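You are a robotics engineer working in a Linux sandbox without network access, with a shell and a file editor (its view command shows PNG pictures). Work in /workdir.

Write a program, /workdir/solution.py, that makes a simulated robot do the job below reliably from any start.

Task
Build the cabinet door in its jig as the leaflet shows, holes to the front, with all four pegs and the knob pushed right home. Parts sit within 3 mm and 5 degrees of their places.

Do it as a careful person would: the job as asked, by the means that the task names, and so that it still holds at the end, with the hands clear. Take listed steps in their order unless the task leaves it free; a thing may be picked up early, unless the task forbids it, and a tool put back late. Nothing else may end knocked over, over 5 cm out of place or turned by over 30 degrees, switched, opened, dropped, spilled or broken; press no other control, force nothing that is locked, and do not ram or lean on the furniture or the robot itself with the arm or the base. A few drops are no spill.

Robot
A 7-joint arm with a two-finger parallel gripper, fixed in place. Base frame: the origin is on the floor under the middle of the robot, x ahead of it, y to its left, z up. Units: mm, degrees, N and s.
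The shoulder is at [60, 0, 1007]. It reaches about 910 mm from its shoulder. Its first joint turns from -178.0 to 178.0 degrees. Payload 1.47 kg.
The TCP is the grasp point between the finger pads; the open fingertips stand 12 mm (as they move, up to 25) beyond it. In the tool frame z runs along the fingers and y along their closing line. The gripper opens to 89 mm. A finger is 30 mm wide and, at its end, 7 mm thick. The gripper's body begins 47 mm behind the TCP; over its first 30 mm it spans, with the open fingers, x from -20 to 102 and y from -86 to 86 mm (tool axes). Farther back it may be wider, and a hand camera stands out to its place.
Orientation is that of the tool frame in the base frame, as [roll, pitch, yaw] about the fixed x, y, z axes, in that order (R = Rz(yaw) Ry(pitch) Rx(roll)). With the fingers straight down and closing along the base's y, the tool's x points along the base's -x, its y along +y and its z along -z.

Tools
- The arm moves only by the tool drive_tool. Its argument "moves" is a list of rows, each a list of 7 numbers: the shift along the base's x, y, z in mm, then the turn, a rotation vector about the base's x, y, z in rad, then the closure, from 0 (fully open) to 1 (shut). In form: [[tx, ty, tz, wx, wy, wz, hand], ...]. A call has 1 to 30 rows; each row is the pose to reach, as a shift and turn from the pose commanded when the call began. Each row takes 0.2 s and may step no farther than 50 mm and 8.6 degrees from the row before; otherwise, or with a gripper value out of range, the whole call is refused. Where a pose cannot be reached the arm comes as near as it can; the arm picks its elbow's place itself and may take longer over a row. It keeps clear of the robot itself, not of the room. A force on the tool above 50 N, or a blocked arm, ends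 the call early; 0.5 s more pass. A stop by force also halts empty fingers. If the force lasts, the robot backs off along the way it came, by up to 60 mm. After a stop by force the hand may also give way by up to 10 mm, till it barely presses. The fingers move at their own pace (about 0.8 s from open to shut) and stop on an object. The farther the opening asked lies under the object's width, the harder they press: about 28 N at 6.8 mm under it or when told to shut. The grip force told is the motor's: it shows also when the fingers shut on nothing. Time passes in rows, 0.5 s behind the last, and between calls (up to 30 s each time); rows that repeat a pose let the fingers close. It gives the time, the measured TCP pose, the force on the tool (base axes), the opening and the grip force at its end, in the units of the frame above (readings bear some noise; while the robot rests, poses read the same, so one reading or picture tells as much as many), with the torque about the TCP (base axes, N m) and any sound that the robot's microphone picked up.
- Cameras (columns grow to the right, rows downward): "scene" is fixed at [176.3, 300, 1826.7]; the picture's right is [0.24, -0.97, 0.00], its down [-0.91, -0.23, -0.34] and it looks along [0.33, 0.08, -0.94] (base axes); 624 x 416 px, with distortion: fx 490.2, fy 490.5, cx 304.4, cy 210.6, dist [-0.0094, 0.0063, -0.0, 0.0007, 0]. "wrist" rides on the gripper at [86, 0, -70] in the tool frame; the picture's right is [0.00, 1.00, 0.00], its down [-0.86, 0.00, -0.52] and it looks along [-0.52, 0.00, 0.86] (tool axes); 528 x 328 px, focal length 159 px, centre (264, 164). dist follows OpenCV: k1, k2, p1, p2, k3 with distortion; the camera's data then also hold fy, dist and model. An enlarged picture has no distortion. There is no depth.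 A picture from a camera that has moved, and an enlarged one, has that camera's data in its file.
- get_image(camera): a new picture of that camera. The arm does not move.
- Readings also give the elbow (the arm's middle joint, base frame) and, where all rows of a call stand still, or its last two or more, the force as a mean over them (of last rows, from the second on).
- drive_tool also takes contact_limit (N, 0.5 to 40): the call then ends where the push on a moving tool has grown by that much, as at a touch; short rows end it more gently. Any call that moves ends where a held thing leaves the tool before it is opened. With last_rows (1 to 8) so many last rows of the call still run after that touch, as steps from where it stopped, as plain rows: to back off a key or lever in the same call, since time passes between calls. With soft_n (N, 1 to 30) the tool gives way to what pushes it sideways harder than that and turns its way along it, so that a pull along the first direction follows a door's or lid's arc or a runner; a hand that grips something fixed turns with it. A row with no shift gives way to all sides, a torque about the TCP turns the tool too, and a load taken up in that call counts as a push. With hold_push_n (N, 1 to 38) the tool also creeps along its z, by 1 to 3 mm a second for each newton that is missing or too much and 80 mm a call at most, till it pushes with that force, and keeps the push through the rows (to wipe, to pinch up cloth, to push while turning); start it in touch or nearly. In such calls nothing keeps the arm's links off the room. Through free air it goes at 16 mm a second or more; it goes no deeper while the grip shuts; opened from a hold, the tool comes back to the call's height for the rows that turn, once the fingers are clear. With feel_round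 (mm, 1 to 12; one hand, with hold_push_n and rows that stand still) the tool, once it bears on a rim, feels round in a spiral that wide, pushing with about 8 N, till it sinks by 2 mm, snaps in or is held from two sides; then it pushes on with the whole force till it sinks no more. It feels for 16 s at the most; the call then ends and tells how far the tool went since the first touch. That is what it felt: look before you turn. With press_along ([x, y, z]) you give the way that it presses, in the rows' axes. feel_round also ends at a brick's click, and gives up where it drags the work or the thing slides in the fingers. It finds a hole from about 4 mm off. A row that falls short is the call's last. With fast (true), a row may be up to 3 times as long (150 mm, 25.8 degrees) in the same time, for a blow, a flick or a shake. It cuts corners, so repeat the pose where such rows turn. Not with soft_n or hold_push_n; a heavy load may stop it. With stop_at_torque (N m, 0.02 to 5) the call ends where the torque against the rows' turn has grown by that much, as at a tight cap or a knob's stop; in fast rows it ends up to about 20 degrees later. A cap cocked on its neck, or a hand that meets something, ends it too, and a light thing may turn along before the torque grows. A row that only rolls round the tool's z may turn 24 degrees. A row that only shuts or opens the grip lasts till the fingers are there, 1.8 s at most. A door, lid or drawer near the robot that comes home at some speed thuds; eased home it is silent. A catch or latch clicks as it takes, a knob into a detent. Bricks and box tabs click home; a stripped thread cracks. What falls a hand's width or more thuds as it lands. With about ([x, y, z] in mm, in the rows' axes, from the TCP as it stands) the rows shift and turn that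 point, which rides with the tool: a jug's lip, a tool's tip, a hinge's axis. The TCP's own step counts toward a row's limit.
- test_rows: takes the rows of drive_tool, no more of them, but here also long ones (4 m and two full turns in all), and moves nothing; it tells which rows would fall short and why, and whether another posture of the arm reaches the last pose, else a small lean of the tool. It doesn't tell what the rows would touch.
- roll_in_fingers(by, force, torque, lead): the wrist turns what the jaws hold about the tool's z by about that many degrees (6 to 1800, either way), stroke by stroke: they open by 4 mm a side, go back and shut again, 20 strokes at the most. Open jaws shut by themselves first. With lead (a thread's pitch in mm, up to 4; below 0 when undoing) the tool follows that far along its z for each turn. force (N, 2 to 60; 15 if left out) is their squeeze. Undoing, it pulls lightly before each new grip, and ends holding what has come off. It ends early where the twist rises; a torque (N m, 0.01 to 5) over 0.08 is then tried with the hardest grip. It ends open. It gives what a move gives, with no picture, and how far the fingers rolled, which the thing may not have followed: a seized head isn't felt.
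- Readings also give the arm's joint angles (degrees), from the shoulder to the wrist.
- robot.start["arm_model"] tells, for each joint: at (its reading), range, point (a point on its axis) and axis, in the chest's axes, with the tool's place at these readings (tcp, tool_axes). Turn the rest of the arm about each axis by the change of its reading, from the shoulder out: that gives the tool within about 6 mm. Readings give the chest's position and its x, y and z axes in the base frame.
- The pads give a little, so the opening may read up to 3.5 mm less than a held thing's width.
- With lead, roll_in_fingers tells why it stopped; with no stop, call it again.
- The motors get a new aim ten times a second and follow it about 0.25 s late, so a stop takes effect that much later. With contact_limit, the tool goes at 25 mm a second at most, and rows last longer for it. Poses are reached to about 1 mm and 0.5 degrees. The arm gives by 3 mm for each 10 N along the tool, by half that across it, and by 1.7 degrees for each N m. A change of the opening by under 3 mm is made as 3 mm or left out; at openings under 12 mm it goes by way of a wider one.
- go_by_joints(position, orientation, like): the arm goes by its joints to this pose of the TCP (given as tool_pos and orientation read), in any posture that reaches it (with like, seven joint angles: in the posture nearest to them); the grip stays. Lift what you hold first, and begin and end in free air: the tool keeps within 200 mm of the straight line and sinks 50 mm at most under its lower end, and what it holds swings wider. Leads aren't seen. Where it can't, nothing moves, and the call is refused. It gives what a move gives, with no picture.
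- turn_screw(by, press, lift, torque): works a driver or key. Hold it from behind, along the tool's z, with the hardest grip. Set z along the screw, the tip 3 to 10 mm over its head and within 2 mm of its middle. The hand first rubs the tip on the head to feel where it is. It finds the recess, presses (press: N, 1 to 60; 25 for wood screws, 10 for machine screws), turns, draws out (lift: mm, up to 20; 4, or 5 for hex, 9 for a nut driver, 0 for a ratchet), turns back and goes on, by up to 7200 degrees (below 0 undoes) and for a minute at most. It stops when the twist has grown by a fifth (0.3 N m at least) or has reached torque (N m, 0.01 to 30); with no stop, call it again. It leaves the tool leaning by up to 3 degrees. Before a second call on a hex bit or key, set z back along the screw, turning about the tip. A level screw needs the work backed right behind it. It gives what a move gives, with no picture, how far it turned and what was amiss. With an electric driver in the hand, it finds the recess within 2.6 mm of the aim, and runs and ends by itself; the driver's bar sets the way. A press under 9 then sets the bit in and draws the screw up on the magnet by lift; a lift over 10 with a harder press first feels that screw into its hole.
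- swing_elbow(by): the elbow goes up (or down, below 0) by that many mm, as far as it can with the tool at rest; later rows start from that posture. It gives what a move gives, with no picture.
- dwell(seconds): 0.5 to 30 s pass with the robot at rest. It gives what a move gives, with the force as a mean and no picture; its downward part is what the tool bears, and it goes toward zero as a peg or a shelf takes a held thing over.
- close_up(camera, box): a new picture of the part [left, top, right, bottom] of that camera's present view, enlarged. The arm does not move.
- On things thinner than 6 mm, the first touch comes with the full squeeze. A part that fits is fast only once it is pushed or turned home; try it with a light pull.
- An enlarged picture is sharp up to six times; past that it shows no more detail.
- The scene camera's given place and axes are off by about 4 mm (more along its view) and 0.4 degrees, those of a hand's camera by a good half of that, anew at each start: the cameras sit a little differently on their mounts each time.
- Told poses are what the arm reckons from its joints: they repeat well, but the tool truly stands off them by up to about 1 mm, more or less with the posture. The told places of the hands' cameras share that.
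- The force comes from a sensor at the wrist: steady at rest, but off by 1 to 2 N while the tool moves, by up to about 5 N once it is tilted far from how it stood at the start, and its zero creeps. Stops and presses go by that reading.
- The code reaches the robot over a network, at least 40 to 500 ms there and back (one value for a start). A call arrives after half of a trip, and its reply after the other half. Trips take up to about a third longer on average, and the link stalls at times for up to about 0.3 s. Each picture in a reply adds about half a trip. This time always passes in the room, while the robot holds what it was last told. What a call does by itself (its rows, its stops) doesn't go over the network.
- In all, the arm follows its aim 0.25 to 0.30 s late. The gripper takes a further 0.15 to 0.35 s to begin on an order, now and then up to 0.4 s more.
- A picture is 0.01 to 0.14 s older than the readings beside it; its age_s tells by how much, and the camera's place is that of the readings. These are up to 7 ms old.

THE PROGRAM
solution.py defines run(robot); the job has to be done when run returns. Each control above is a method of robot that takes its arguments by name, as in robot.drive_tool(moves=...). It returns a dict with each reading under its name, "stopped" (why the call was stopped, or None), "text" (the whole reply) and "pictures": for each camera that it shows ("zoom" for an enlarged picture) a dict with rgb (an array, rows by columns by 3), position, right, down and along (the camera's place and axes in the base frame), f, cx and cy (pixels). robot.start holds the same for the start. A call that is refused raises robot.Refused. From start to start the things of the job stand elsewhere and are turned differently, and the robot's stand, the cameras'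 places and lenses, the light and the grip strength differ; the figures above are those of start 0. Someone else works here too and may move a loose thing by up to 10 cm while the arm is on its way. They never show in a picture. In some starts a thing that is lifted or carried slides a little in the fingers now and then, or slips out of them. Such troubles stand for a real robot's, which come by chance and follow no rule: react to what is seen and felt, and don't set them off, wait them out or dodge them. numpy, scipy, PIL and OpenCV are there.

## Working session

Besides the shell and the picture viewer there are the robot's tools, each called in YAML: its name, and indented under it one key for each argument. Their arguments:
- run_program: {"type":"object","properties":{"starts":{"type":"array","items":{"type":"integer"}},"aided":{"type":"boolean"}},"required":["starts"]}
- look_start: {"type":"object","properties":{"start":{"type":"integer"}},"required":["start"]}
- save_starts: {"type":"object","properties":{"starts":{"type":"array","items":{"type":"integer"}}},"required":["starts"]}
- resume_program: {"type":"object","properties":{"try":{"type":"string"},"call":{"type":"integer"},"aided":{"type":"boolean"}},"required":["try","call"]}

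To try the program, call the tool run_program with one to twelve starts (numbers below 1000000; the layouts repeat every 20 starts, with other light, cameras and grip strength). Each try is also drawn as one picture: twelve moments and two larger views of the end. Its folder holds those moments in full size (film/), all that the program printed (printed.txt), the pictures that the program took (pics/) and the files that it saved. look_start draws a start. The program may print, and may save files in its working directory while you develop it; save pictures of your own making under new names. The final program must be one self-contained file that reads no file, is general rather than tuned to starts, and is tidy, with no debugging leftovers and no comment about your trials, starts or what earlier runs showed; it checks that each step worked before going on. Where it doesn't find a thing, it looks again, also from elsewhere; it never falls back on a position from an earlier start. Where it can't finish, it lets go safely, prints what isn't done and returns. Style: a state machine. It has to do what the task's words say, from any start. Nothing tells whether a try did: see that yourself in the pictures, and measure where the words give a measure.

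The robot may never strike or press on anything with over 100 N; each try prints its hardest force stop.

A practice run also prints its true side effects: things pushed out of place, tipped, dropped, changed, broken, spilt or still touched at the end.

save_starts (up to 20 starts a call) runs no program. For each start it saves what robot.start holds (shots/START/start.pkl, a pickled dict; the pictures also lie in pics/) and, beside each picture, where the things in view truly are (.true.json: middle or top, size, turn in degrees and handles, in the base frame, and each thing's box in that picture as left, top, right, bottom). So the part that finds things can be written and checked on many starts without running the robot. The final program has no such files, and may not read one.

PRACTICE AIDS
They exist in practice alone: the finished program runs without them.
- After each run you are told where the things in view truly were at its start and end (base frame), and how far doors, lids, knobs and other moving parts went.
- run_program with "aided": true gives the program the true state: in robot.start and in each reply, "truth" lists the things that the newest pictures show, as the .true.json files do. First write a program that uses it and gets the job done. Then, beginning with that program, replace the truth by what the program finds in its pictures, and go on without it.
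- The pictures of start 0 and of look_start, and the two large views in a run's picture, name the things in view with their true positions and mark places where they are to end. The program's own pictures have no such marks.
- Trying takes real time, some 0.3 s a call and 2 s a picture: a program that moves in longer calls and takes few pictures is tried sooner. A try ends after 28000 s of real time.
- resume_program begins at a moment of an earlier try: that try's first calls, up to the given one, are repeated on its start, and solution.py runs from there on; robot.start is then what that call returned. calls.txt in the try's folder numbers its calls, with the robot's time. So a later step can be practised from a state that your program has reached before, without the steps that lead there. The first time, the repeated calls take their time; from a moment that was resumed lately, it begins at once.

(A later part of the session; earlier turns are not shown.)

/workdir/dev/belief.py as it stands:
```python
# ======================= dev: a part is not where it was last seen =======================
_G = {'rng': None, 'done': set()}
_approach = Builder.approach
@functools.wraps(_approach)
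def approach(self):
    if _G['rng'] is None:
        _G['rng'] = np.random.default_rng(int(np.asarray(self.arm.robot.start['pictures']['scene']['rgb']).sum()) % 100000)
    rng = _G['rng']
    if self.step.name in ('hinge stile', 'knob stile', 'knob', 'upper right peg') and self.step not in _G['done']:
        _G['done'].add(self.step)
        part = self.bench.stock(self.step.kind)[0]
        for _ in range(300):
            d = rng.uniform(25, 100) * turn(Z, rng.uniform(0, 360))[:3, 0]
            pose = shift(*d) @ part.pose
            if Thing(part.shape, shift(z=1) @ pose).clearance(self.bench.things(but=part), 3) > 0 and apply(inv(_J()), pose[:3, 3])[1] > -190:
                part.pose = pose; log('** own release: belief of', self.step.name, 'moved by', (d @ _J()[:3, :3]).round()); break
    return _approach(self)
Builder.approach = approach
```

```bash
cd /workdir; cat mk.sh; cat tools/st.sh; cat tools/ln.sh; cat src/70_build.py
```

```text
#!/bin/sh
# ./mk.sh dev [extra files] -> traced build; ./mk.sh -> final build
cd /workdir
if [ "$1" = dev ]; then shift; cat src/*.py dev/draw.py dev/trace.py "$@" > solution.py; else cat src/*.py > solution.py; fi
python3 -m py_compile solution.py && rm -rf __pycache__
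#!/bin/sh
# st.sh run... : compact story of a run: troubles, releases, perches, drags, finds
for r in "$@"; do echo "--- $r"; awk '/^== (grasp)/{if ($0 !~ /HOME/ || $0 ~ /w45/) print; next} /^== (drag|let_go|give_up|press|feel_seated)/{print; next} /own release|TROUBLE|CRASH|MISSING|ERR/{print; t=1; next} t && /^  found/{print} t==1 && /TRUE/{print; t=2}' /workdir/runs/$r/log.txt | sed 's/  */ /g; s/\[ /[/g; s/ \]/]/g; s/mounts.*)]//; s/; the commanded.*//' | cut -c1-${W:-150}; done
#!/bin/sh
# ln.sh run pattern count [width] [nth]: log lines from a pattern on
n=$(grep -n "$2" /workdir/runs/$1/log.txt | sed -n "${5:-1}p" | cut -d: -f1)
sed -n "$n,$((n+$3))p" /workdir/runs/$1/log.txt | sed "s/'contact_limit': /L/; s/ r0 / /; s/drive //; s/  */ /g; s/\[ /[/g; s/ \]/]/g; s/stopped in row/row/; s/; the commanded pose is now.*//" | cut -c1-${4:-170}
# ---------------------------------------------------------------------------
# The job, as a state machine: each state returns the next one
# ---------------------------------------------------------------------------

# The hand's poses on the jig for measuring it; and for looking over the bench, with the x of each picture's middle.
CLOSE_STATIONS = [shift(120, -50, 170) @ downward(180, -25), shift(0, -20, 150) @ downward(180),
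                  shift(-60, 0, 170) @ downward(-90)]
FRONT_STATION = shift(0, -140, 200) @ downward(0, 25)
TOURS = [[(shift(40, -120, 310) @ downward(180, -25), (60, -230, 350)),
          (shift(0, 20, 320) @ downward(180), (-150, 150)),
          (shift(-120, -230, 255) @ downward(-50, 20), (-230, 60)),
          (shift(300, -230, 255) @ downward(50, 20), (0, 320))],
         [(shift(-330, -60, 280) @ downward(90), (-330, -100)),
          (shift(-100, 60, 320) @ downward(-120), (-200, 100)),
          (shift(200, 40, 320) @ downward(150), (100, 400)),
          (shift(60, -150, 290) @ downward(90), (-60, 200)),
          (shift(440, -130, 270) @ downward(120), (250, 500))]]


class Builder:
    ROUNDS = 20     # how often one step may be taken up anew
    SEARCHES = 5    # how often the bench is searched for one step
    # For each look at a fitted part: how proud a peg may then stand, and the force of the press that else follows.
    CHECKS = [(0.7, 22), (1.3, 32), (2.0, 32), (2.5, 0)]
    # Where a part is tried in its opening: how far along the jig and how far across it.
    TRIES = [(0, 0), (0, -1.4), (0, 1.4), (1.5, 0), (-1.5, 0), (3, 0), (-3, 0)]
    SWINGS = [0, 0, 3, -3, 6, -6]   # how a panel may hang askew unseen, for each attempt

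    def __init__(self, robot):
        self.arm = Arm(robot)
        self.eyes = Eyes(robot, self.arm)
        self.steps = leaflet()
        self.bench = self.step = self.planner = self.plan = None
        self.rounds = self.searches = 0
        self.checks = []    # those that are left for a part that has been let go in its berth

    def run(self):
        state = self.find_jig
        while state:
            try:
                state = state()
            except Trouble as trouble:
                print(f'{state.__name__}: {trouble}')
                self.rounds += 1
                remedy = self.trace_slip if isinstance(trouble, Slip) else self.recover
                state = remedy if self.rounds < self.ROUNDS else self.give_up

    # -- Finding things --

    def find_jig(self):
        """Look for the jig where the scene camera looks, then beside that."""
        scene, self.bench = self.eyes.whole['scene'].pose, None
        bearing = heading(scene[:3, 3] + scene[:3, 2] * (BENCH_TOP - scene[2, 3]) / scene[2, 2])
        aside = (0, -40, 40, -80, 80)[self.rounds % 5]
        area = patch(turn(Z, bearing + aside - 90) @ shift(0, 560, BENCH_TOP), span(1100), span(700))
        self.arm.travel(area.pose @ shift(0, -20, 330) @ downward(180, -20), [Thing(area.shape, shift(z=270) @ area.pose)])
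        view = self.eyes.look('wrist', apply(area.pose, box_corners(span(1100), span(700), [0])))
        view.learn_grey()
        if not (jig := find_level([view], JIG, area, [])):
            raise Trouble('the jig was not found')
        jig.pose = shift(*jig.place[:2], BENCH_TOP) @ turn(Z, heading(jig.pose[:3, 0]))
        self.bench = Bench(jig, self.steps)
        return self.calibrate

    def calibrate(self):
        """Measure the jig, and with it how the wrist camera sits."""
        jig, views = self.bench.jig, []
        for station in CLOSE_STATIONS:
            self.stand_at(station)
            views += [self.look_over('wrist', span(170, x), [-40, 45], [0, 80]) for x in (-85, 85)]
        doubts = {jig: doubt([3, 3, 0], [0, 0, 0.6]), views[0].mount: doubt([2, 2, 3], 0.3)}
        if measure(views, [jig], [], doubts, 10).support < 0.4:
            raise Trouble('the jig could not be measured')
        self.bench = Bench(jig, self.steps)
        return self.choose

    def look_around(self):
        """Look over the bench from several sides, and from others if that was in vain."""
        bench, views = self.bench, []
        for station, middles in TOURS[self.searches % len(TOURS)]:
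            self.stand_at(shift(self.searches // 2 * 70) @ station)
            self.arm.set_gap(FULL_GAP)
            here = [self.look_over('wrist', span(360, x), [-215, 100]) for x in middles]
            if not views and not self.searches:
                here[0].learn_grey()
            mount = copy.copy(here[0].mount)    # the arm errs a little, in each posture in its own way
            for view in here:
                view.mount = mount
            views += here
        self.searches += 1
        if not bench.find_fixtures(views):
            raise Trouble('the racks were not found')
        above = [self.look_over('scene', span(360, x), [-215, 100]) for x in (-170, 150)]
        above[0].learn_grey()
        measure(above, bench.things(), bench.things(), {above[0].mount: doubt([3, 3, 6], 0.35)}, 22)
        bench.take_stock(views + above, self.plan and self.plan.part)
        return self.choose

    # -- One step of the leaflet --

    def choose(self):
        step = next((step for step in self.steps if not step.part), None)
        if not step:
            return self.inspect
        if step is not self.step:
            self.step, self.rounds, self.searches = step, 0, 0
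        self.rounds += 1
        self.planner, self.plan = Planner(self.arm, self.bench, step), None
        if self.rounds >= self.ROUNDS:
            return self.give_up
        if self.bench.stock(step.kind):
            return self.approach
        return self.look_around if self.searches < self.SEARCHES else self.give_up

    def approach(self):
        """Hover before a part and make sure of where it lies."""
        self.plan = self.planner.plan()
        for _ in range(4):
            part = self.plan.part
            if self.arm.gap > self.plan.gap + 3:
                self.arm.narrow(self.plan.gap, self.bench.obstacles())
            self.go(self.plan.hover)
            if not self.bench.confirm([self.eyes.look('wrist', part.corners, 12)], part):
                return self.look_around
            self.plan = self.planner.plan()
            distance, angle = apart(self.arm.aim, self.plan.hover)
            if self.plan.part is part and distance < 25 and angle < 16:
                return self.grasp if self.plan.gap else self.drag
        raise Trouble(f'the {self.step.name} could not be measured')

    def drag(self):
        """Slide a part to where the fingers have room to take it."""
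        arm, plan = self.arm, self.plan
        arm.set_gap(0)
        arm.drive(plan.hover)
        arm.drive(shift(z=10) @ plan.pick, limit=6)
        if not arm.drive(shift(z=-20) @ plan.pick, pace=2, limit=4):
            arm.drive(shift(z=-5) @ arm.aim)
            arm.drive(shift(*(plan.berth.pose() - plan.start)[:3, 3]) @ arm.aim, pace=5, limit=20)
            plan.part.pose = plan.berth.pose()
        arm.drive(shift(z=40) @ arm.aim)
        return self.choose

    def grasp(self):
        arm, plan = self.arm, self.plan
        arm.set_gap(plan.gap)
        arm.drive(plan.hover)
        touched = not arm.drive(plan.pick, limit=8)
        if touched and apart(arm.aim, plan.pick)[0] > 4:
            raise Trouble('the fingers met something')
        if not touched and hand_at(shift(z=-3) @ plan.pick, plan.gap).clearance(self.bench.obstacles(plan.part), 0) < 0:
            touched = not arm.drive(shift(z=-6) @ plan.pick, pace=1, limit=4)   # feel for what the part lies on
            if not touched:
                arm.drive(plan.pick)
        if touched:
            arm.drive(shift(z=0.7 + fingertip(plan.grip.width) - fingertip(plan.gap)) @ arm.aim)
        arm.set_gap(0)
        arm.held, arm.in_hand = plan.part, inv(arm.aim) @ plan.start
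        if plan.grip.skew:
            arm.drive(self.planner.room_to_tip(plan), limit=15)
        if not (-3.8 < arm.gap - plan.grip.width < 2.5 and arm.drive(shift(z=35) @ arm.aim, limit=38)):
            arm.held = None
            raise Trouble(f'the {self.step.name} does not come up in the fingers as it should')
        return self.carry

    def carry(self):
        """Bring the part before its berth, and see how it has kept its place in the fingers."""
        porch = self.plan.berth.porch
        for stop in self.planner.stops(porch):
            with contextlib.suppress(NoWay):
                self.go(stop)
        self.go(porch @ inv(self.arm.in_hand))
        self.sight_held()
        return self.fit

    def fit(self):
        """Line the part up and put it in; if it does not go in, draw it back and measure it anew."""
        arm, berth = self.arm, self.plan.berth
        plug = berth.final and self.step.kind.plug
        for attempt in range(5 if plug else 6 if arm.held.shape is PANEL else 2):
            self.align()
            if self.push(attempt) if plug else self.lower(attempt):
                return self.release
            back = berth.mouth + STAND_OFF + 10 - berth.proud(arm.held)
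            arm.drive(shift(*(-back * berth.inward)) @ arm.aim, limit=25)
            if not plug:
                arm.drive(shift(*(berth.nominal[:3, :3] @ berth.lead)) @ arm.aim, limit=6)
            arm.rest()
            self.sight_held()
        raise Trouble(f'the {self.step.name} does not go in')

    def release(self):
        arm, part, berth = self.arm, self.plan.part, self.plan.berth
        gap = self.planner.opening(part, berth.pose(max(berth.proud(part), 0) + 3), arm.grip)
        arm.held, part.pose, self.checks = None, berth.pose(), self.CHECKS * berth.final
        arm.set_gap(gap or arm.gap + 8)
        arm.drive(arm.aim @ shift(z=-HOVER), 15)
        if berth.final:
            return self.check
        self.bench.let_settle(part)
        return self.look_around if self.planner.failed else self.choose

    def check(self):
        """See that the part is right home, and press it if it is not."""
        part, berth = self.plan.part, self.plan.berth
        tolerance, force = self.checks[0]
        there = self.sight_seated() or self.feel_seated()
        silent = part.shape is KNOB and force and not self.arm.snapped
        self.step.done = there and berth.proud(part) < {PEG: tolerance, PANEL: 4}.get(part.shape, 2.2) and not silent
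        if there and force and not self.step.done:
            del self.checks[0]
            self.press(force)
            return self.check
        self.checks = []
        if there and not (self.step.done or self.step.kind.plug):
            raise Trouble(f'the {self.step.name} does not go right home')
        self.bench.loose.remove(part)
        if not there:
            raise Trouble(f'the {self.step.name} is not in its place')
        self.step.part, part.pose = part, self.bench.jig.pose @ self.step.seat
        return self.choose

    # -- The ends --

    def inspect(self):
        """Draw the hand away, and see that the door stands true in its jig."""
        jig, door = self.bench.jig, joined(self.bench.door, self.bench.jig.pose)
        self.stand_at(FRONT_STATION)
        views = [self.look_over('wrist', span(170, x), [-40, 10], [0, 240]) for x in (-85, 85)]
        doubts = {door: doubt(0.7, [0.7, 0.1, 0.1], shift(z=50)), views[0].mount: doubt(0.7, 0.2)}
        share = measure(views, [door, jig], [door, jig], doubts, 10).share
        off = np.abs(door.corners - apply(jig.pose, door.shape.corners)).max()
        left = [f'the {step.name} is not right home' for step in self.steps if not step.done]
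        left += ['the door does not stand true in its jig'] * bool(share < SEEN or off > 3)
        print('Not done: ' + '; '.join(left) if left else 'The door is built.')

    def trace_slip(self):
        """Find out where a part is that has left the fingers: in its berth, or else somewhere on the bench."""
        berth = self.plan.berth
        self.back_off()
        self.checks = self.CHECKS * bool(berth.final and berth.holds(self.plan.part) and self.feel_seated())
        return self.check if self.checks else self.look_around

    def recover(self):
        """Get clear after a trouble, and go on from what is then seen."""
        arm, plan = self.arm, self.plan
        if not self.step:
            return self.find_jig
        if plan:
            plan.grip.cost += 5
        self.back_off()
        if self.checks:
            return self.check
        if arm.held and (plan := self.planner.plan_anew(plan.berth)):
            self.plan, arm.in_hand = plan, inv(plan.grip.pose)
            return self.carry
        self.let_go()
        return self.look_around

    def give_up(self):
        print('Not done:', ', '.join(step.name for step in self.steps if not step.done) or 'the last look at the door')
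        for means in (self.back_off, self.let_go, lambda: self.stand_at(TOURS[0][0][0])) if self.step else ():
            with contextlib.suppress(Trouble):
                means()

    # -- Means --

    def go(self, pose):
        self.arm.travel(pose, self.bench.obstacles(but=self.arm.held))

    def stand_at(self, station):
        """Go to a pose on the jig, or as near to it as the arm reaches with ease and the things leave room."""
        pose = self.bench.jig.pose @ station
        for _ in range(12):
            if hand_at(pose, FULL_GAP).clearance(self.bench.obstacles(), 20) < 20:
                pose = shift(z=20) @ pose
            elif not any(strain < 45 for strain, _ in self.arm.kinematics.postures(pose)):
                pose = shift(*(25 * np.sign(450 - np.linalg.norm(pose[:2, 3])) * unit(pose[:2, 3]))) @ pose
            else:
                break
        self.go(pose)

    def look_over(self, camera, x, y, z=(0,)):
        return self.eyes.look(camera, apply(self.bench.jig.pose, box_corners(x, y, z)))

    def back_off(self):
        """Draw the hand back from what it touches, with what it holds."""
        arm = self.arm
        if not arm.held and arm.closure == 1:
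            arm.set_gap(arm.gap + 13)
        if arm.clearance(arm.aim, self.bench.obstacles(but=arm.held), arm.ROOM) < arm.ROOM:
            way = arm.aim[:3, 2]
            if arm.held:
                berth = self.plan.berth
                way = berth.inward if berth.holds(arm.held, 2 * STAND_OFF) else -Z
            with contextlib.suppress(Trouble):
                arm.drive(shift(*(-50 * way)) @ arm.aim, limit=25)

    def let_go(self):
        """Lower what is in the hand onto a free place of the bench, however it sits in the fingers."""
        arm, bench, part = self.arm, self.bench, self.arm.held
        if not part:
            return
        for _, berth in self.planner.spare_places(part, turned_like(inv(bench.jig.pose) @ part.pose))[:8]:
            with contextlib.suppress(Trouble):
                self.go(berth.pose(50) @ inv(arm.in_hand))
                break
        with contextlib.suppress(Trouble):
            arm.drive(shift(z=BENCH_TOP - 20 - part.corners[:, 2].min()) @ arm.aim, limit=5)
        arm.held = None
        bench.let_settle(part)
        self.back_off()

    def sight(self, part, sure, unsure, strays, more_views=()):
        """Measure a part together with the host of its berth; return the share of its edges that was found.

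        It is sought where it should be, with little and with much doubt, then from stray (trust, pose, doubt)."""
        bench, berth, expected = self.bench, self.plan.berth, part.pose
        depths = apply(inv(berth.host.pose), part.corners) @ berth.way
        views = [self.eyes.look('scene', part.corners, 35), self.eyes.look('wrist', part.corners, 20), *more_views]
        if np.ptp(depths) > 100:
            views.append(self.eyes.look('wrist', part.corners[depths > depths.max() - 10], 30))
        scene, things = views[0], [thing for thing in bench.things(but=part)
                                   if thing not in bench.door and thing.shape is not berth.host.shape] + [berth.host]

        def attempt(trust, pose, spread, reach):
            part.pose, berth.host.pose, scene.mount = pose, berth.nominal, copy.copy(self.eyes.mounts['scene'])
            doubts = {part: spread, berth.host: doubt([0.9, 0.5, 0.6], [0.6, 0.05, 0.1], shift(z=60)),
                      scene.mount: doubt(1.2, 0.1, inv(scene.pose) @ pose)}
            share = measure(views, [part, berth.host], [part, *things], doubts, reach).share
            return trust * share, share, part.pose, berth.host.pose

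        far = 10 + part.shape.radius / 15
        results = [attempt(1.05 + 1.6 / part.shape.radius, expected, sure, 5), attempt(1, expected, unsure, far)]
        if strays and (max(map(first, results)) < 0.68 or part.shape is PANEL):
            swarm = Swarm(views, part.shape, things)
            results += [attempt(*stray, far / 2) for stray in strays(swarm)]
            results = [(odds * (0.3 + swarm.colour(pose[None], swarm.inner)[0, 0]), share, pose, host)
                       for odds, share, pose, host in results]
        _, share, part.pose, berth.host.pose = max(results, key=first)
        return share

    def sight_held(self, slid=True):
        """Measure the part in the hand, which may have `slid` or swung in the fingers; tell how far it did."""
        arm, part = self.arm, self.arm.held
        expected, pads = part.pose, inv(arm.in_hand) @ shift(z=15)

        def strays(swarm):
            steps = 14 * CHANCE.normal(size=(2, 3000, 3))
            sunk = [expected @ pads @ shift(*(-far * arm.pose[2, :3] * (X + Z))) for far in (7, 17, 27, 37)]
            swung = sunk[0] @ nudges(steps[0] * (X + Z), steps[1] * Y) @ inv(pads)
            plumb = doubt(0.5 + 3.5 * np.abs(expected[2, :3]), [0.3, 1, 0.3], shift(*pads[:3, 3]))
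            return ([(1.03, pose @ inv(pads), plumb) for pose in sunk]
                    + [(0.9, pose, unsure / 2) for pose in swarm.climb(swung, False, arm.pose[:3, 1])[:4]])

        sure = doubt(0.35, 0.25, pads)
        unsure = doubt([4, 0.5, 4], [0.3, 3, 0.3], pads) if slid else sure
        share = self.sight(part, sure, unsure, strays if slid and not self.step.kind.plug else None)
        if share < (0.22 if part.shape is KNOB else 0.33):
            part.pose = expected
            raise Trouble(f'the {self.step.name} is not seen in the fingers')
        arm.in_hand = inv(arm.pose) @ part.pose
        return np.abs(part.corners - apply(expected, part.shape.corners)).max()

    def sight_seated(self):
        """Measure the part that has been put into its berth; tell whether it is there."""
        part, berth = self.plan.part, self.plan.berth
        along, mouth = np.abs(berth.way), shift(*(part.shape.high * berth.way / 2))
        unsure = doubt(0.5 + 4 * along, min(3, 50 / part.shape.radius) * (1.1 - along), mouth)
        views = []
        if self.step.kind.plug:     # from straight ahead, a plug that sags looks like one that stands proud
            views.append(self.eyes.look('wrist', part.corners, 20))
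            with contextlib.suppress(Trouble):
                self.arm.drive(shift(*-70 * np.sign(berth.seat[0, 3]) * berth.nominal[:3, 0]) @ self.arm.aim, limit=6)
        outs = [(0.82, berth.pose(out), unsure / 2) for out in (0, 6, 12, 18)]
        share = self.sight(part, doubt(0.4 + 1.5 * along, 0.3), unsure, lambda _: outs, views)
        return share > (0.48 if part.shape is PEG else 0.3)

    def align(self):
        """Line the part up before its opening. A panel is seen edge-on, which tells little in front of other wood."""
        arm, berth = self.arm, self.plan.berth
        for _ in range(3):
            left = arm.aim
            if berth.final and self.planner.placing_cost(arm.held, arm.grip, berth) == np.inf:
                raise Trouble(f'the {self.step.name} has slid too far in the fingers')
            arrived = arm.drive(berth.pose(berth.mouth + STAND_OFF) @ inv(arm.in_hand), limit=6)
            if not arrived:
                arm.drive(left, limit=15)
            arm.rest()
            if self.sight_held(arm.held.shape is not PANEL) < 1.2 and arrived:
                break

    def lower(self, attempt):
        """Lower the part into its berth, trying a little to each side where it meets a rim; tell whether it is in."""
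        arm, part, berth = self.arm, self.plan.part, self.plan.berth
        short = min(self.planner.shortfall(part, arm.grip, berth), (0.7 if berth.early else 0.25) * berth.mouth)
        swing = shift(z=part.shape.high[2]) @ turn(Y, self.SWINGS[attempt]) @ shift(z=-part.shape.high[2])
        seated = berth.pose(short or (-3 if berth.mouth else -0.5)) @ swing @ inv(arm.in_hand)
        for x, y in self.TRIES:
            goal = shift(*(berth.nominal[:3, :2] @ [x, y])) @ seated
            arm.drive(shift(z=(arm.aim - goal)[2, 3]) @ goal, limit=6)
            arm.drive(goal, pace=1.5, limit=5)
            if berth.proud(part) < short + (5 if berth.mouth else 9):
                return True
            arm.drive(shift(z=4) @ arm.aim)
            arm.rest()
        return berth.proud(part) < short + berth.mouth / 4

    def push(self, attempt):
        """Push the plug in the hand into its hole; tell whether it went in."""
        arm, part, berth = self.arm, self.plan.part, self.plan.berth
        aside = shift(*(berth.nominal[:3, [0, 2]] @ self.TRIES[attempt]))
        arm.drive(aside @ berth.pose(berth.mouth + STAND_OFF) @ inv(arm.in_hand), limit=6)
        idle = arm.force
        arm.drive(aside @ berth.pose(-3) @ inv(arm.in_hand), limit=6)
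        if berth.proud(part) + berth.give > berth.mouth - 6:
            arm.shove(berth.inward, 10 + 2 * attempt, berth.proud(part) + berth.give, idle)
        if berth.proud(part) + 0.8 * berth.give > berth.mouth - 4:
            return False
        arm.shove(berth.inward, 19, berth.proud(part) + berth.give + 3, idle)
        return True

    @contextlib.contextmanager
    def fingertips(self, out):
        """Set the shut fingers `out` mm before the head of the part in the berth, and take them away afterward."""
        arm, berth, kind = self.arm, self.plan.berth, self.step.kind
        heads = yawed([kind.head.pose], 1 if kind.plug else 4)
        head = min(heads, key=lambda head: self.planner.strain(berth.pose(out) @ head @ shift(z=-HOVER / 2)))
        tip = apply(head, [-15 * kind.plug, 0, fingertip(0)])
        aside = apply(self.plan.part.pose, tip) - apply(berth.pose(), tip)
        before = shift(*aside) @ berth.pose(out) @ head
        arm.narrow(0, self.bench.obstacles())
        self.go(before @ shift(z=-HOVER / 2))
        arm.drive(before, limit=6)
        yield
        arm.drive(before, 5)
        arm.drive(before @ shift(z=-HOVER / 2), 15)
        arm.set_gap(30)

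    def feel_seated(self):
        """Feel for the part in its berth; tell whether it is there."""
        arm, part, berth = self.arm, self.plan.part, self.plan.berth
        part.pose = berth.pose()
        with self.fingertips(22):
            start = arm.pose
            touched = not arm.drive(shift(*(31 * berth.inward)) @ arm.aim, pace=2, limit=3.5)
            part.pose = berth.pose(23 + berth.give / 5 - (arm.pose - start)[:3, 3] @ berth.inward)
        return touched

    def press(self, force):
        """Press the part in the berth home."""
        berth = self.plan.berth
        with self.fingertips(8):
            self.arm.shove(berth.inward, force, berth.proud(self.plan.part) + berth.give + 15, self.arm.force)


def run(robot):
    Builder(robot).run()
```

```bash
cd /workdir; ./mk.sh; sh tools/st.sh 034_start270 034_start260; cat src/37_leaflet.py src/65_plan.py
```

```text
--- 034_start270
** own release: belief of hinge stile moved by [86. -27. 0.]
 M002 confirm False 0/ 0 0/ 0 0/ 0 0/ 0 30/ 22 HINGE_STILE at [93.4 -93.3 22.6] d [0. 0. 0.] [0. 0. 0.] ERR [86.8 -27.5 0.6]
 TRUE leaflet [409. 285.8 133.] y-2 t0
 found END_RAIL 0.37 [-245. -140. 89. -0. -0. -0.] err [-0. 0.1 0.1]
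 found PANEL 0.37 [260. -45. 69. 0. 0. 0.] err [0.8 -0.4 1.1]
 found HINGE_STILE 0.57 [7. -66. 22. 0. 0. 0.] err [0.5 -0.5 0.5]
 found KNOB 0.37 [444. -145. 11. -42. 111. 2.] err [0.4 -0.1 -0.2]
 found PEG 0.32 [189. -141. 25. 0. -1. 180.] err [0.7 -0.4 -0.6]
** own release: belief of knob stile moved by [25. -24. 0.]
 TRUE knob stile [-15.3 -162.8 23.] y-2 t90
** own release: belief of upper right peg moved by [-37. -9. 0.]
 TRUE square peg [329.6 -143.3 61.] y-1 t90
** own release: belief of knob moved by [-21. -19. 0.]
 TRUE wooden knob [443.6 -144.2 11.] y97 t73
!! TROUBLE the part has left the fingers
 TRUE wooden knob [-80. -373.9 -718.] y98 t146
 M052 stock 0  MISSING ['KNOB']
 M053 stock 0  MISSING ['KNOB']
 M054 stock 0  MISSING ['KNOB']
 M055 stock 0  MISSING ['KNOB']
 M056 stock 0  MISSING ['KNOB']
== give_up knob cpu 130 
== let_go knob cpu 130 
--- 034_start260
** own release: belief of hinge stile moved by [45. -5. 0.]
 TRUE leaflet [301.9 244.1 133.] y-6 t0
 M002 confirm True 19/ 14 60/ 69 59/ 65 69/ 66 52/ 53 HINGE_STILE at [33.4 -104. 22.6] d [-3. 6.1 -0.] [-0.2 -0.1 -0.] ERR [42.4 1.5 0.6]
 TRUE hinge stile [-9. -105.6 23.] y2 t90
 M003 sight 0.76 HINGE_STILE at [-0.5 -50.3 109.9] d [0. -0.4 -0.] [0. 0.1 -0.1] ERR [41.6 -0.7 0.9] host [0.4 -0.4 0.3 -0.1 -0. -0.] proud 47.0
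 TRUE hinge stile [-40.7 -0.2 109.] y-0 t90
 M004 sight 0.72 HINGE_STILE at [1.1 -0.2 109.6] d [-0. 0.2 0.3] [-0.1 0.1 0.] ERR [41.7 0. 0.6] host [0.2 -0.4 -0.3 0.3 -0. 0.] proud 47.4
 TRUE hinge stile [-42.1 -0.2 109.] y-0 t90
 M005 sight 0.74 HINGE_STILE at [-1.7 -51.1 119.9] d [1.4 -0.3 0.1] [-0.1 3.6 0.] ERR [43.3 -0. -1.1] host [0.3 -0.1 0.3 0.2 0. -0.] proud 57.3
 TRUE hinge stile [-42.1 -0.2 104.] y-0 t90
!! TROUBLE the hinge stile has slid too far in the fingers
 TRUE hinge stile [-42.1 -0.2 155.] y-0 t90
 found HINGE_STILE 0.78 [0. -95. 22. 0. -0. -0.] err [0.3 0.4 0.4]
== grasp right rail cpu 50 grip w45 c15 gap 61 [-0. 0.31 -0.95] HOME
** own release: belief of knob stile moved by [-12. 60. 0.]
 M034 confirm True 0/ 0 62/ 82 59/ 81 0/ 81 0/ 82 KNOB_STILE at [-42.1 -165.9 22.2] d [2.7 -60. -0.4] [-0. 0. -0.1] ERR [-9. 0.4 0.2]
 M035 confirm True 60/ 59 KNOB_STILE at [-42.1 -166. 22.6] d [-0. -0. 0.4] [-0. -0.1 0.1] ERR [-9. 0.4 0.6]
 TRUE knob stile [-32.4 -167. 23.] y-3 t90
 M046 sight 0.80 PEG at [127. -36.2 69.7] d [-0.4 -2.9 -1.] [-2.6 -0. 0.] ERR [0.1 -2.7 0.7] host [-0.3 -0.1 0. -0.1 -0. -0.] proud 24.7
 TRUE square peg [126.9 -30.8 70.] y-0 t90
 M047 sight 0.71 PEG at [127. -33.1 71.] d [0.1 0.1 0.1] [-0. -0. 0.] ERR [0.2 -2.3 1.] host [-0.5 0.2 0.2 0. -0. -0.] proud 21.7
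 TRUE end rail [126.9 -1.1 140.] y180 t90
** own release: belief of upper right peg moved by [-24. -49. 0.]
 M054 confirm False 0/ 0/ 0/ 0/ 0/ PEG at [256.2 -189. 25.9] d [0. 0. 0.] [0. 0. 0.] ERR [-23.3 -47.7 -0.1]
 found PEG 0.61 [281. -140. 26. 1. -0. -180.] err [1.1 1. -0.2]
 TRUE square peg [278.8 -140.5 26.] y-0 t90
** own release: belief of knob moved by [-88. 36. 0.]
 M060 confirm False 0/ 0/ 0/ 0/ 0/ KNOB at [285.4 -104.7 32.3] d [0. 0. 0.] [0. 0. 0.] ERR [-86.7 36. 0.3]
 found KNOB 0.42 [374. -140. 32. -90. 0. -0.] err [1.6 0.3 0.2]
 TRUE wooden knob [372.8 -141.4 33.] y-0 t0
# ---------------------------------------------------------------------------
# The parts' kinds, and the leaflet's steps
# ---------------------------------------------------------------------------

@dataclass(eq=False)
class Grip:
    pose: np.ndarray        # the tool's pose on the part
    width: float
    cost: float = 0.0
    depth: float = 0.0      # how far the part reaches in between the fingers
    skew: float = 0.0       # how far it lies askew in them while they are open

    def tip(self):
        """How the part tips in the shut fingers as it is lifted."""
        pivot = self.pose @ shift(z=fingertip(self.width) - self.depth / 2)
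        return pivot @ turn(X, self.skew) @ inv(pivot)


@dataclass(eq=False)
class Kind:
    shape: Shape
    symmetries: list        # turns that leave it as it is
    rests: list             # turns in which it lies still
    grips: list             # grips in which it can be fitted
    handles: list           # grips in which it can only be moved
    perches: list           # groups of turns in which to set it down for a new grip, the best first
    head: Grip              # where the shut fingers press it home
    mouth: float            # how far from its seat it has to enter an opening
    plug: bool = False      # it is a tight fit and goes in from the front, not from above


@dataclass(eq=False)
class Step:
    name: str
    kind: Kind
    seat: np.ndarray        # the part's pose on the jig
    part: Thing = None      # the part that sits there
    done: bool = False      # it was seen to be right home


def grip_at(point, attitude, width, depth, aside=0.0, cost=0.0):
    """The grip that has a point `depth` behind the fingertips and `aside` from their middle."""
    return Grip(shift(*point) @ attitude @ shift(-aside, 0, depth - fingertip(width)), width, cost, depth)


def fan(axes, width, points, tilts=range(0, 360, 18), cost=0.0):
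    """Grips that close along the x of `axes`, from several directions, with more or less of the pads."""
    pads = [(12, 0), (7, 0), (2.5, 0)] + [(depth, aside * side) for side in SIDES for depth, aside in
                                         ((1.5, 3), (7, 7), (4, 7), (7, 12), (3, 12), (1.5, 14))]
    attitudes = [axes @ downward(yaw, tilt) for yaw in (0, 180) for tilt in tilts]
    return [grip_at(point, attitude, width, depth, aside, cost + 10 * rank + 60 / min(depth, 16 - abs(aside)))
            for rank, point in enumerate(points) for attitude in attitudes for depth, aside in pads]


def turns(axis, count):
    return [turn(axis, 360 * k / count) for k in range(count)]


def yawed(attitudes, count=2):
    return [yaw @ attitude for attitude in attitudes for yaw in turns(Z, count)]


UPRIGHT = np.eye(4)
HALF_TURNS = [UPRIGHT, turn(Z, 180), turn(X, 180), turn(Y, 180)]
ALONG_X, ALONG_Y, ALONG_Z = UPRIGHT, turn(Z, 90), turn(Y, 90)
SLANTS = np.array([18, 36, 54])     # tilts that lower the camera
KNOB_LEAN = 17.6        # how far the stem of a lying knob points down


def top_grips(top, places, depths):
    return [grip_at([x, 0, top], downward(yaw), 19, depth, cost=abs(x) / 3 + 200 / depth - 200 / depths[0])
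            for depth in depths for yaw in (-90, 90) for x in places]


def stiles(shape, mouth):
    along = [[x, 0, 0] for x in (0, 35, -35, 65, -65)]
    wide = fan(ALONG_Z, 45, along, cost=20)
    handles = fan(ALONG_Y, 19, along) + fan(ALONG_Y, 19, [[0, 0, z] for z in (12, -12, 20.5, -20.5)]) + wide
    perches = [yawed([UPRIGHT]), yawed([turn(X, 90), turn(X, -90)])]
    return Kind(shape, [UPRIGHT], turns(X, 4), top_grips(22.5, (0, 18, -18), (38, 22, 11)) + wide, handles, perches,
                grip_at([0, 0, 22.5], downward(), 0, 0), mouth)


def rails(shape, symmetries):
    grips = top_grips(55, [0], (32, 22, 11))
    for tilts, cost in ((SLANTS, 10), (-SLANTS, 22)):
        grips += fan(ALONG_Y, 19, [[0, 0, 40]], tilts, cost) + fan(ALONG_X, 45, [[0, 0, 35], [0, 0, 10]], tilts, cost)
    points = [[0, 0, 0], [0, 0, 35]]
    rests = [turn(X, 90), turn(Y, 90), turn(Y, -90)]
    perches = [yawed([turn(Z, 90) @ rests[0], *rests[1:]])]
    return Kind(shape, symmetries, rests, grips, fan(ALONG_X, 45, points) + fan(ALONG_Y, 19, points), perches,
                grip_at([0, 0, 83], downward(), 0, 0), 28)


def panels():
    grips = [grip_at([x, 0, z], downward(yaw, tilt), 6, 12, cost=(x ** 2 + (z - 28) ** 2) / 40 + abs(tilt) / 5)
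             for x in (0, 11, -11, 28, -28) for z in (18, 28, 38, 50) for tilt in range(-40, 41, 8) for yaw in (-90, 90)]
    for grip in grips:      # the camera should see one of the panel's side edges
        grip.cost += np.clip(68 - abs(apply(grip.pose, LENS)[0]), 0, 15)
    rims = [(x, 62.5, tilt) for x in (0, 32) for tilt in (-25, 0, 25)]
    rims += [(45, 59, tilt) for tilt in (25, 45, 65)] + [(48, z, tilt) for z in (45, 30, 10) for tilt in (60, 90, 120)]
    handles = grips + [replace(grip_at([x, 0, z], downward(90 * side, tilt * side), 6, depth),
                               cost=400 / depth + skew ** 2 / 40, skew=skew)
                       for x, z, tilt in rims for side in SIDES for depth in (24, 15, 10)
                       for skew in (0, 20, -20, 35, -35, 48, -48)]
    return Kind(PANEL, HALF_TURNS, [turn(X, 90), turn(Y, 90), UPRIGHT], grips, handles, [],
                grip_at([0, 0, 62.5], downward(), 0, 0), 146)


def pegs():
    symmetries = [end @ roll for end in turns(Z, 2) for roll in turns(Y, 4)]
    grips = [grip_at([0, -1, z], downward(0, 25), 8, 0, -15, 3 * (z + 2)) for z in np.arange(-2, 3.6, 0.5)]
    handles = fan(ALONG_X, 8, [[0, 0, 0], [0, 9, 0]]) + fan(ALONG_Y, 34, [[0, 0, 0]], (-18, 0, 18), 30)
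    return Kind(PEG, symmetries, [UPRIGHT], grips, handles, [],
                grip_at([0, -17, -1], downward(0, 30), 0, 0, -15), 15, plug=True)


def knobs():
    grips = [grip_at([0, -12, 0], downward(0, tilt), 28, depth, aside, abs(tilt - 15) / 3 + 2 * (12 - depth - aside))
             for depth in (12.5, 10, 7.5) for aside in (-2, -9, -12) for tilt in (0, 9, KNOB_LEAN, 30, 45)]
    return Kind(KNOB, turns(Y, 24), [turn(X, -KNOB_LEAN), turn(X, 90)], grips, fan(ALONG_X, 28, [[0, -12, 0]]),
                [yawed([turn(X, -KNOB_LEAN), turn(X, 9)], 4)], grip_at([0, -20.5, 0], downward(0, 30), 0, 0, -15),
                12, plug=True)


def leaflet():
    """The steps, in their order."""
    end_rail, panel, peg = rails(END_RAIL, turns(X, 2)), panels(), pegs()
    return [Step('hinge stile', stiles(HINGE_STILE, 40), shift(0, 0, 62.5)),
            Step('left rail', end_rail, shift(-RAIL_X, 0, 140)),
            Step('middle rail', rails(MIDDLE_RAIL, HALF_TURNS), shift(0, 0, 140)),
            Step('right rail', end_rail, shift(RAIL_X, 0, 140) @ turn(Z, 180)),
            Step('left panel', panel, shift(-PANEL_X, 0, 139.5)),
            Step('right panel', panel, shift(PANEL_X, 0, 139.5)),
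            Step('knob stile', stiles(KNOB_STILE, 28), shift(0, 0, 217.5)),
            Step('lower left peg', peg, shift(-RAIL_X, -11.5, 70)),
            Step('lower right peg', peg, shift(RAIL_X, -11.5, 70)),
            Step('upper left peg', peg, shift(-RAIL_X, -11.5, 210)),
            Step('upper right peg', peg, shift(RAIL_X, -11.5, 210)),
            Step('knob', knobs(), shift(70, -18, 222))]


# ---------------------------------------------------------------------------
# Planning: which part to take, in which grip, and where to put it
# ---------------------------------------------------------------------------

HOVER = 60.0        # how far behind a grip the hand stops to look
STAND_OFF = 7.0     # how far before an opening a part is lined up
SPARE_PLACES = list(itertools.product((100, 30, 0, -30, -100), (-110, -95, -125, -80, -140, -155)))   # before the jig


@dataclass(eq=False)
class Berth:
    """A place for a part, and the way into it, in the axes of the thing that takes it."""

    host: Thing
    seat: np.ndarray
    way: np.ndarray
    mouth: float            # how far from the seat the part has to enter
    lead: np.ndarray        # from where it is brought before the mouth
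    final: bool = False     # it is the part's place in the door
    early: float = 0.0      # how far before the seat the part may be let go

    def __post_init__(self):
        self.nominal = self.host.pose

    def pose(self, out=0.0):
        return self.host.pose @ shift(*(-out * self.way)) @ self.seat

    @property
    def inward(self):
        return self.host.pose[:3, :3] @ self.way

    @property
    def porch(self):
        return self.host.pose @ shift(*(self.lead - (self.mouth + STAND_OFF) * self.way)) @ self.seat

    @property
    def give(self):
        """How far the host yields to a push."""
        return DOOR_GIVE * (self.seat[2, 3] - 70) * self.way[1]

    def proud(self, part):
        """How far a part is from being right in."""
        return (self.seat[:3, 3] - apply(inv(self.host.pose), part.place)) @ self.way

    def holds(self, part, slack=0.0):
        """Whether a part is in the mouth, or within `slack` mm of it."""
        return apart(part.pose, self.pose())[0] < self.mouth + slack


@dataclass(eq=False)
class Plan:
    part: Thing
    start: np.ndarray       # the part's pose, among those that its symmetry allows
    grip: Grip
    tipped: bool = False    # the grip tips the part into that pose
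    berth: Berth = None
    gap: float = 0.0        # the opening with which the hand comes to the part

    def pick(self):
        return self.start @ self.grip.pose

    @property
    def hover(self):
        return self.pick @ shift(z=-HOVER)


def slant_cost(tool):
    """A hand is best that closes level and points down, or else away from the robot."""
    return 20 * (1 + tool[2, 2]) + 60 * abs(tool[2, 1]) + 20 * max(0, -tool[:2, 2] @ unit(tool[:2, 3]))


def turning_cost(a, b):
    return 2 * (3 - np.sum(a[:3, :3] * b[:3, :3]))


def moving_cost(a, b):
    turning = turning_cost(a, b)
    return turning + 3 * (turning > 0.1) + np.linalg.norm((a - b)[:3, 3]) / 30


def cheapest(options, surcharge):
    """Of (cost, option) pairs, the one that costs least with its surcharge, or (inf, None)."""
    best = (np.inf, None)
    for cost, option in sorted(options, key=first):
        if cost >= best[0]:
            break
        cost += surcharge(option)
        if cost < best[0]:
            best = (cost, option)
    return best


class Planner:
    """Plans the next move of one of the leaflet's steps."""

    def __init__(self, arm, bench, step):
        self.arm, self.bench, self.step = arm, bench, step
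        self.postures, self.openings, self.failed = {}, {}, []
        door = joined(bench.door, bench.jig.pose) if bench.door else copy.copy(bench.jig)
        self.home = Berth(door, step.seat, Y if step.kind.plug else -Z, step.kind.mouth, -50 * Y, final=True)
        self.homes = [self.home]
        if step.kind.shape is PANEL:        # if it can't be lifted over the rails' tenons, it may pass between them
            self.home.early = 24
            self.homes.append(replace(self.home, mouth=118, early=18))
        if step.kind.shape is KNOB_STILE:   # with a finger under it, it can be set on the tenons' ends
            self.homes.append(replace(self.home, early=18))

    def posture(self, pose):
        """The cost of the easiest posture that reaches a pose, and the wrist's roll in it."""
        key = (*(pose[:3, :3] * 8).round().ravel(), *(pose[:3, 3] / 6).round())
        if key not in self.postures:
            kinematics, fixed = self.arm.kinematics, [self.bench.bounds, *self.bench.door]
            self.postures[key] = min([(cost, joints[6]) for cost, joints in kinematics.postures(pose)
                                      if Limbs(kinematics, joints).clearance(fixed, 16) > 15], default=(np.inf, 0))
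        return self.postures[key]

    def strain(self, pose):
        """What it costs the arm to reach a pose; infinite if it can't."""
        return max(0.0, self.posture(pose)[0] - 15) / 2 + 2 * max(0.0, 10 - self.arm.kinematics.slack(pose))

    def opening(self, part, pose, grip, rooms=(16, 10, 5)):
        """The widest useful opening with which the hand gets to and from a part at a pose, or 0."""
        tool, others = pose @ grip.pose, self.bench.obstacles(but=part)
        if tool[2, 2] > 0.1 or hand_at(tool, grip.width).clearance(others, 1) < 1:
            return 0
        things = others + [Thing(part.shape, pose)] * (part is not self.arm.held)
        for room in rooms:
            gap = max(grip.width + room, 13)
            if (all(hand_at(tool @ shift(z=-back), gap).clearance(things, 1) >= 1 for back in (0, 12, 30, HOVER))
                    and all(hand_at(tool, gap - less).clearance(others, 1) >= 1 for less in range(16, room, 16))):
                return gap
        return 0

    def barred(self, part, poses):
        """Whether another loose part is in a part's way at one of these poses."""
        others = [other for other in self.bench.loose if other is not part]
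        return any(Thing(part.shape, pose).clearance(others, 0) < -2.5 for pose in poses)

    def shortfall(self, part, grip, berth):
        """How far before its seat a part must be let go, for want of room for the hand; infinite if too far."""
        outs = np.arange(0, berth.early + 1 + 8 * (part is self.arm.held), 3)
        return next((out for out in outs if self.opening(part, berth.pose(out), grip)), np.inf)

    def placing_cost(self, part, grip, berth):
        """What it costs to bring a part into a berth; infinite if the hand can't."""
        before = berth.pose(berth.mouth + STAND_OFF) @ grip.pose
        cost = self.shortfall(part, grip, berth) if self.arm.kinematics.slack(before) > 0 else np.inf
        if cost < np.inf:
            cost += max(self.strain(berth.porch @ grip.pose), self.strain(before)) + 40 * (berth in self.homes[1:])
        return cost + 16 * (cost < np.inf and self.strain(shift(z=25) @ before) == np.inf)

    def spare_places(self, part, attitude):
        """(room, berth) for a part on the bench, the roomiest first."""
        berths = [Berth(copy.copy(self.bench.jig), shift(x, y) @ resting(part.shape, attitude), -Z, 0, 20 * Z)
                  for x, y in SPARE_PLACES]
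        rooms = [Thing(part.shape, berth.pose()).clearance(self.bench.things(but=part), 45) for berth in berths]
        return sorted(zip(rooms, berths), key=lambda entry: -entry[0])

    def free_slots(self, part):
        rack, seats = self.bench.slots(part.shape)
        others = [thing for thing in self.bench.things(but=part) if thing is not rack]
        return [Berth(copy.copy(rack), seat @ yaw, -Z, 0 if part.shape is PEG else 28, 20 * Z)
                for seat in seats for yaw in turns(Z, 2)
                if part.shape is not KNOB and Thing(part.shape, rack.pose @ seat).clearance(others, 5) >= 5]

    def ledges(self, part):
        """Berths that leave room for a finger under a part: the rails' empty rack, their tenons, or the jig's blocks."""
        if part.shape is not self.step.kind.shape or part.shape not in (PANEL, *STILES):
            return []
        if part.shape is PANEL:
            leaning = shift(0, 42, 34) @ turn(X, -30) @ shift(0, -48, 3) @ turn(Z, -90) @ turn(X, 90)
            return [Berth(copy.copy(self.bench.fixtures[RAIL_RACK]), shift(y=y) @ leaning, -Z, 0, 20 * Z)
                    for y in (-55, -15)]
        if self.bench.door:
            return [replace(self.homes[-1], seat=self.step.seat @ turn(Z, 180), final=False)]
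        leaning = shift(0, 34.5, 80) @ turn(X, -12) @ shift(0, FACE, 22.5)
        return [Berth(copy.copy(self.bench.jig), leaning @ yaw, -Z, 0, 20 * Z) for yaw in turns(Z, 2)]

    def perches(self, part):
        """Groups of berths where a part can be set down for a new grip, the best first."""
        spare = [[berth for attitude in attitudes for room, berth in self.spare_places(part, attitude)[:2] if room > 6]
                 for attitudes in self.bench.kinds[part.shape].perches]
        yield spare.pop(0) if part.shape in STILES else self.free_slots(part)
        yield from [self.ledges(part), *spare]

    def stances(self, part):
        """A part's pose; for an upright panel also that tipped toward the robot, as far as its slot lets it."""
        foot = shift(*part.place[:2], BENCH_TOP + 17) @ turned_like(self.bench.jig.pose)
        upright = part.shape is PANEL and abs(part.pose[2, 1]) < 0.025
        return [part.pose] + [foot @ turn(X, 3.5) @ inv(foot) @ part.pose] * bool(upright)

    def _best(self, parts, grips, berths, useful=lambda berth: True):
        """The cheapest plan that takes one of the parts to one of the useful berths, or None."""
        useful = functools.lru_cache(maxsize=None)(useful)
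        scene = np.array([part.pose for part in self.bench.loose]).tobytes()
        seats = [(berth.pose(), berth) for berth in berths]
        slants = {grip: [(slant_cost(seat @ grip.pose), berth) for seat, berth in seats if seat[2] @ grip.pose[:, 2] < 0.1]
                  for grip in grips}
        least = {grip: min(map(first, options)) for grip, options in slants.items() if options}

        def berth_cost(part, grip, berth):
            cost = self.placing_cost(part, grip, berth) + turning_cost(berth.pose(), self.home.pose())
            return cost if cost < np.inf and useful(berth) else np.inf

        @functools.lru_cache(maxsize=None)
        def placing(part, grip):
            return cheapest(slants[grip], lambda berth: berth_cost(part, grip, berth))

        def surcharge(plan):
            key = (scene, plan.start.tobytes(), plan.grip)
            if key not in self.openings:
                rooms = (36, 28, 22, 16) if plan.grip.skew else (24, 18) if plan.tipped else (16, 10, 5)
                self.openings[key] = self.arm.kinematics.slack(plan.pick) > 0 and self.opening(
                    plan.part, plan.part.pose, Grip(inv(plan.part.pose) @ plan.pick, plan.grip.width), rooms)
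            plan.gap = self.openings[key]
            cost, plan.berth = placing(plan.part, plan.grip) if plan.gap else (np.inf, None)
            if plan.berth:
                roll = self.posture(plan.berth.porch @ plan.grip.pose)[1] - self.posture(plan.pick)[1]
                cost += abs(roll) / 30 + 2 * max(plan.grip.width + 16 - plan.gap, 0)
                cost += max(self.strain(plan.hover), self.strain(plan.pick)) - least[plan.grip]
            return cost

        parts = [part for part in parts if not self.barred(part, [shift(z=z) @ part.pose for z in range(6, 70, 4)])]
        starts = [(part, pose @ symmetry, pose is not part.pose) for part in parts for pose in self.stances(part)
                  for symmetry in self.bench.kinds[part.shape].symmetries]
        plans = [Plan(part, start @ grip.tip, grip, tipped) for part, start, tipped in starts for grip in least
                 if start[2] @ grip.tip @ grip.pose[:, 2] < 0.1]
        return cheapest([(plan.grip.cost + least[plan.grip] + 8 * plan.tipped + slant_cost(plan.pick)
                          + moving_cost(self.arm.pose, plan.pick), plan) for plan in plans], surcharge)[1]

    def _homeward(self, parts, groups):
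        """A plan to the door, else to a perch from which one leads on, among so many groups; or None."""
        way_in = [self.home.pose(out) for out in np.arange(0, self.home.mouth + 2 * STAND_OFF, 4)]
        plan = self._best([part for part in parts if not self.barred(part, way_in)], self.step.kind.grips, self.homes)
        for part in parts:
            for rank, berths in zip(range(0 if plan else groups), self.perches(part)):
                if plan := self._via(part, berths, lambda: self._homeward([part], rank)):
                    break
        return plan

    def _leads_on(self, part, berth, sequel):
        """Whether a function finds a plan once a part has been put into a berth."""
        pose, part.pose = part.pose, berth.pose()
        self.bench.let_settle(part)
        plan, part.pose = sequel(), pose
        return plan is not None

    def _via(self, part, berths, sequel):
        """A plan that takes a part to one of the berths, such that a function then finds a plan; or None."""
        handles = self.bench.kinds[part.shape].handles
        return self._best([part], handles, berths, lambda berth: self._leads_on(part, berth, sequel))

    def _drag(self, part):
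        """A plan that slides a part under the shut fingertips to where it has the most room, or None."""
        jig, things, obstacles = self.bench.jig.pose, self.bench.things(but=part), self.bench.obstacles(but=part)

        def room(way):
            moved = Thing(part.shape, shift(*way) @ part.pose)
            return moved.clearance(things, 30) if apply(inv(jig), moved.corners)[:, 1].min() > -200 else -np.inf

        def passable(way, tool):
            return all(room(share * way) > min(room(0 * way), 0) - 1.5 and self.strain(shift(*share * way) @ tool) < 60
                       and hand_at(shift(*share * way) @ tool, 0).clearance(obstacles, 2) > 1.5
                       for share in np.linspace(0, 1, 5))

        above = 200 * (1 - part.entry(part.place + 200 * Z, [part.place])[0])
        top = shift(*part.place + above * Z) @ turned_like(jig)
        tools = [top @ grip_at(-ahead * Y, downward(yaw, tilt), 0, 0, 15 * bool(tilt)).pose
                 for ahead in (0, 12) for tilt in (0, 15, 30) for yaw in (0, 90, -90, 180)]
        ways = [far * (jig @ yaw)[:3, 0] for yaw in turns(Z, 8) for far in (15, 25, 40, 60, 90, 130)]
        gains = [(room(way) - room(0 * way) - np.linalg.norm(way) / 20, way) for way in ways]
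        for (gain, way), tool in itertools.product(sorted(gains, key=first, reverse=True), tools):
            if gain > 2 and passable(way, tool) and self.strain(tool @ shift(z=-HOVER)) < 60:
                berth = Berth(copy.copy(self.bench.jig), inv(jig) @ shift(*way) @ part.pose, -Z, 0, 0 * Z)
                return Plan(part, part.pose, Grip(inv(part.pose) @ tool, 0), berth=berth)
        return None

    def _onward(self, parts):
        """A plan that brings one of the parts nearer to the door, if need be by dragging it; or None."""
        if plan := self._homeward(parts, 3):
            return plan
        for plan in filter(None, map(self._drag, parts)):
            if self._leads_on(plan.part, plan.berth, lambda: self._homeward([plan.part], 2)):
                return plan
        return None

    def plan(self):
        """Bring a part of the step's kind nearer to the door, or else move a part that is in its way."""
        parts = self.bench.stock(self.step.kind)
        if plan := self._onward(parts):
            return plan
        seated = Thing(self.step.kind.shape, self.home.pose())
        for other in self.bench.loose:
            if other.clearance([seated] + [part for part in parts if part is not other], 45) < 45:
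                for berths in self.perches(other):
                    if plan := self._via(other, berths, lambda: self._onward(parts)):
                        return plan
        if plan := next(filter(None, map(self._drag, parts)), None):
            return plan
        raise Trouble(f'there is no way to grip the {self.step.name}')

    def room_to_tip(self, plan):
        """The nearest pose at which a part that is gripped askew has room to tip straight."""
        arm, obstacles = self.arm, self.bench.obstacles(but=plan.part)
        lag = max(apply(plan.start @ inv(plan.grip.tip) - plan.start, plan.part.shape.corners), key=np.linalg.norm)
        ways = [lag * [share, share, 0] + rise * Z for share in (0, 0.4, 0.8, 1.2) for rise in range(10, 130, 10)]
        poses = [shift(*way) @ arm.aim for way in sorted(ways, key=np.linalg.norm)]
        return max(poses, key=lambda pose: arm.clearance(pose, obstacles, 5))

    def stops(self, porch):
        """The hand's poses on the way to a porch.

        The tray is near the bench's edge, so what is taken there goes behind it first; the knob is turned there."""
        arm, part, tray = self.arm, self.arm.held, self.bench.fixtures[TRAY]
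        x, y, _ = apply(inv(tray.pose), part.place)
        if not self.bench.kinds[part.shape].plug or x < -150 or y > 30:
            return []
        place = shift(*apply(tray.pose, [min(x, 0), 45, 80]))
        ends = [(arm.pose, arm.joints[6])]
        ends += [(porch @ arm.grip.pose, self.posture(porch @ arm.grip.pose)[1])] * (part.shape is KNOB)
        stops = [(place @ turned_like(tool @ arm.in_hand) @ arm.grip.pose, roll) for tool, roll in ends]
        return [stop for stop, roll in stops if self.strain(stop) < 15 and abs(self.posture(stop)[1] - roll) < 120
                and arm.clearance(stop, self.bench.obstacles(but=part), arm.ROOM) >= arm.ROOM]

    def plan_anew(self, failed):
        """For the part in the hand: a plan to a berth in place of a failed one, mostly for a new grip; or None."""
        arm, part = self.arm, self.arm.held
        grips = [Grip(symmetry @ arm.grip.pose, arm.gap) for symmetry in self.bench.kinds[part.shape].symmetries]
        untried = self.homes if failed.final and self.placing_cost(part, arm.grip, failed) == np.inf else []
        self.failed.append(failed.pose())
        for berths in itertools.chain([untried], self.perches(part)) if len(self.failed) < 4 else []:
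            berths = [berth for berth in berths
                      if berth.final or all(apart(berth.pose(), pose)[0] > 9 for pose in self.failed)]
            options = [(slant_cost(berth.pose() @ grip.pose), Plan(part, arm.pose @ inv(grip.pose), grip, berth=berth))
                       for grip in grips for berth in berths]
            if plan := cheapest(options, lambda plan: self.placing_cost(part, plan.grip, plan.berth))[1]:
                return plan
        return None
```

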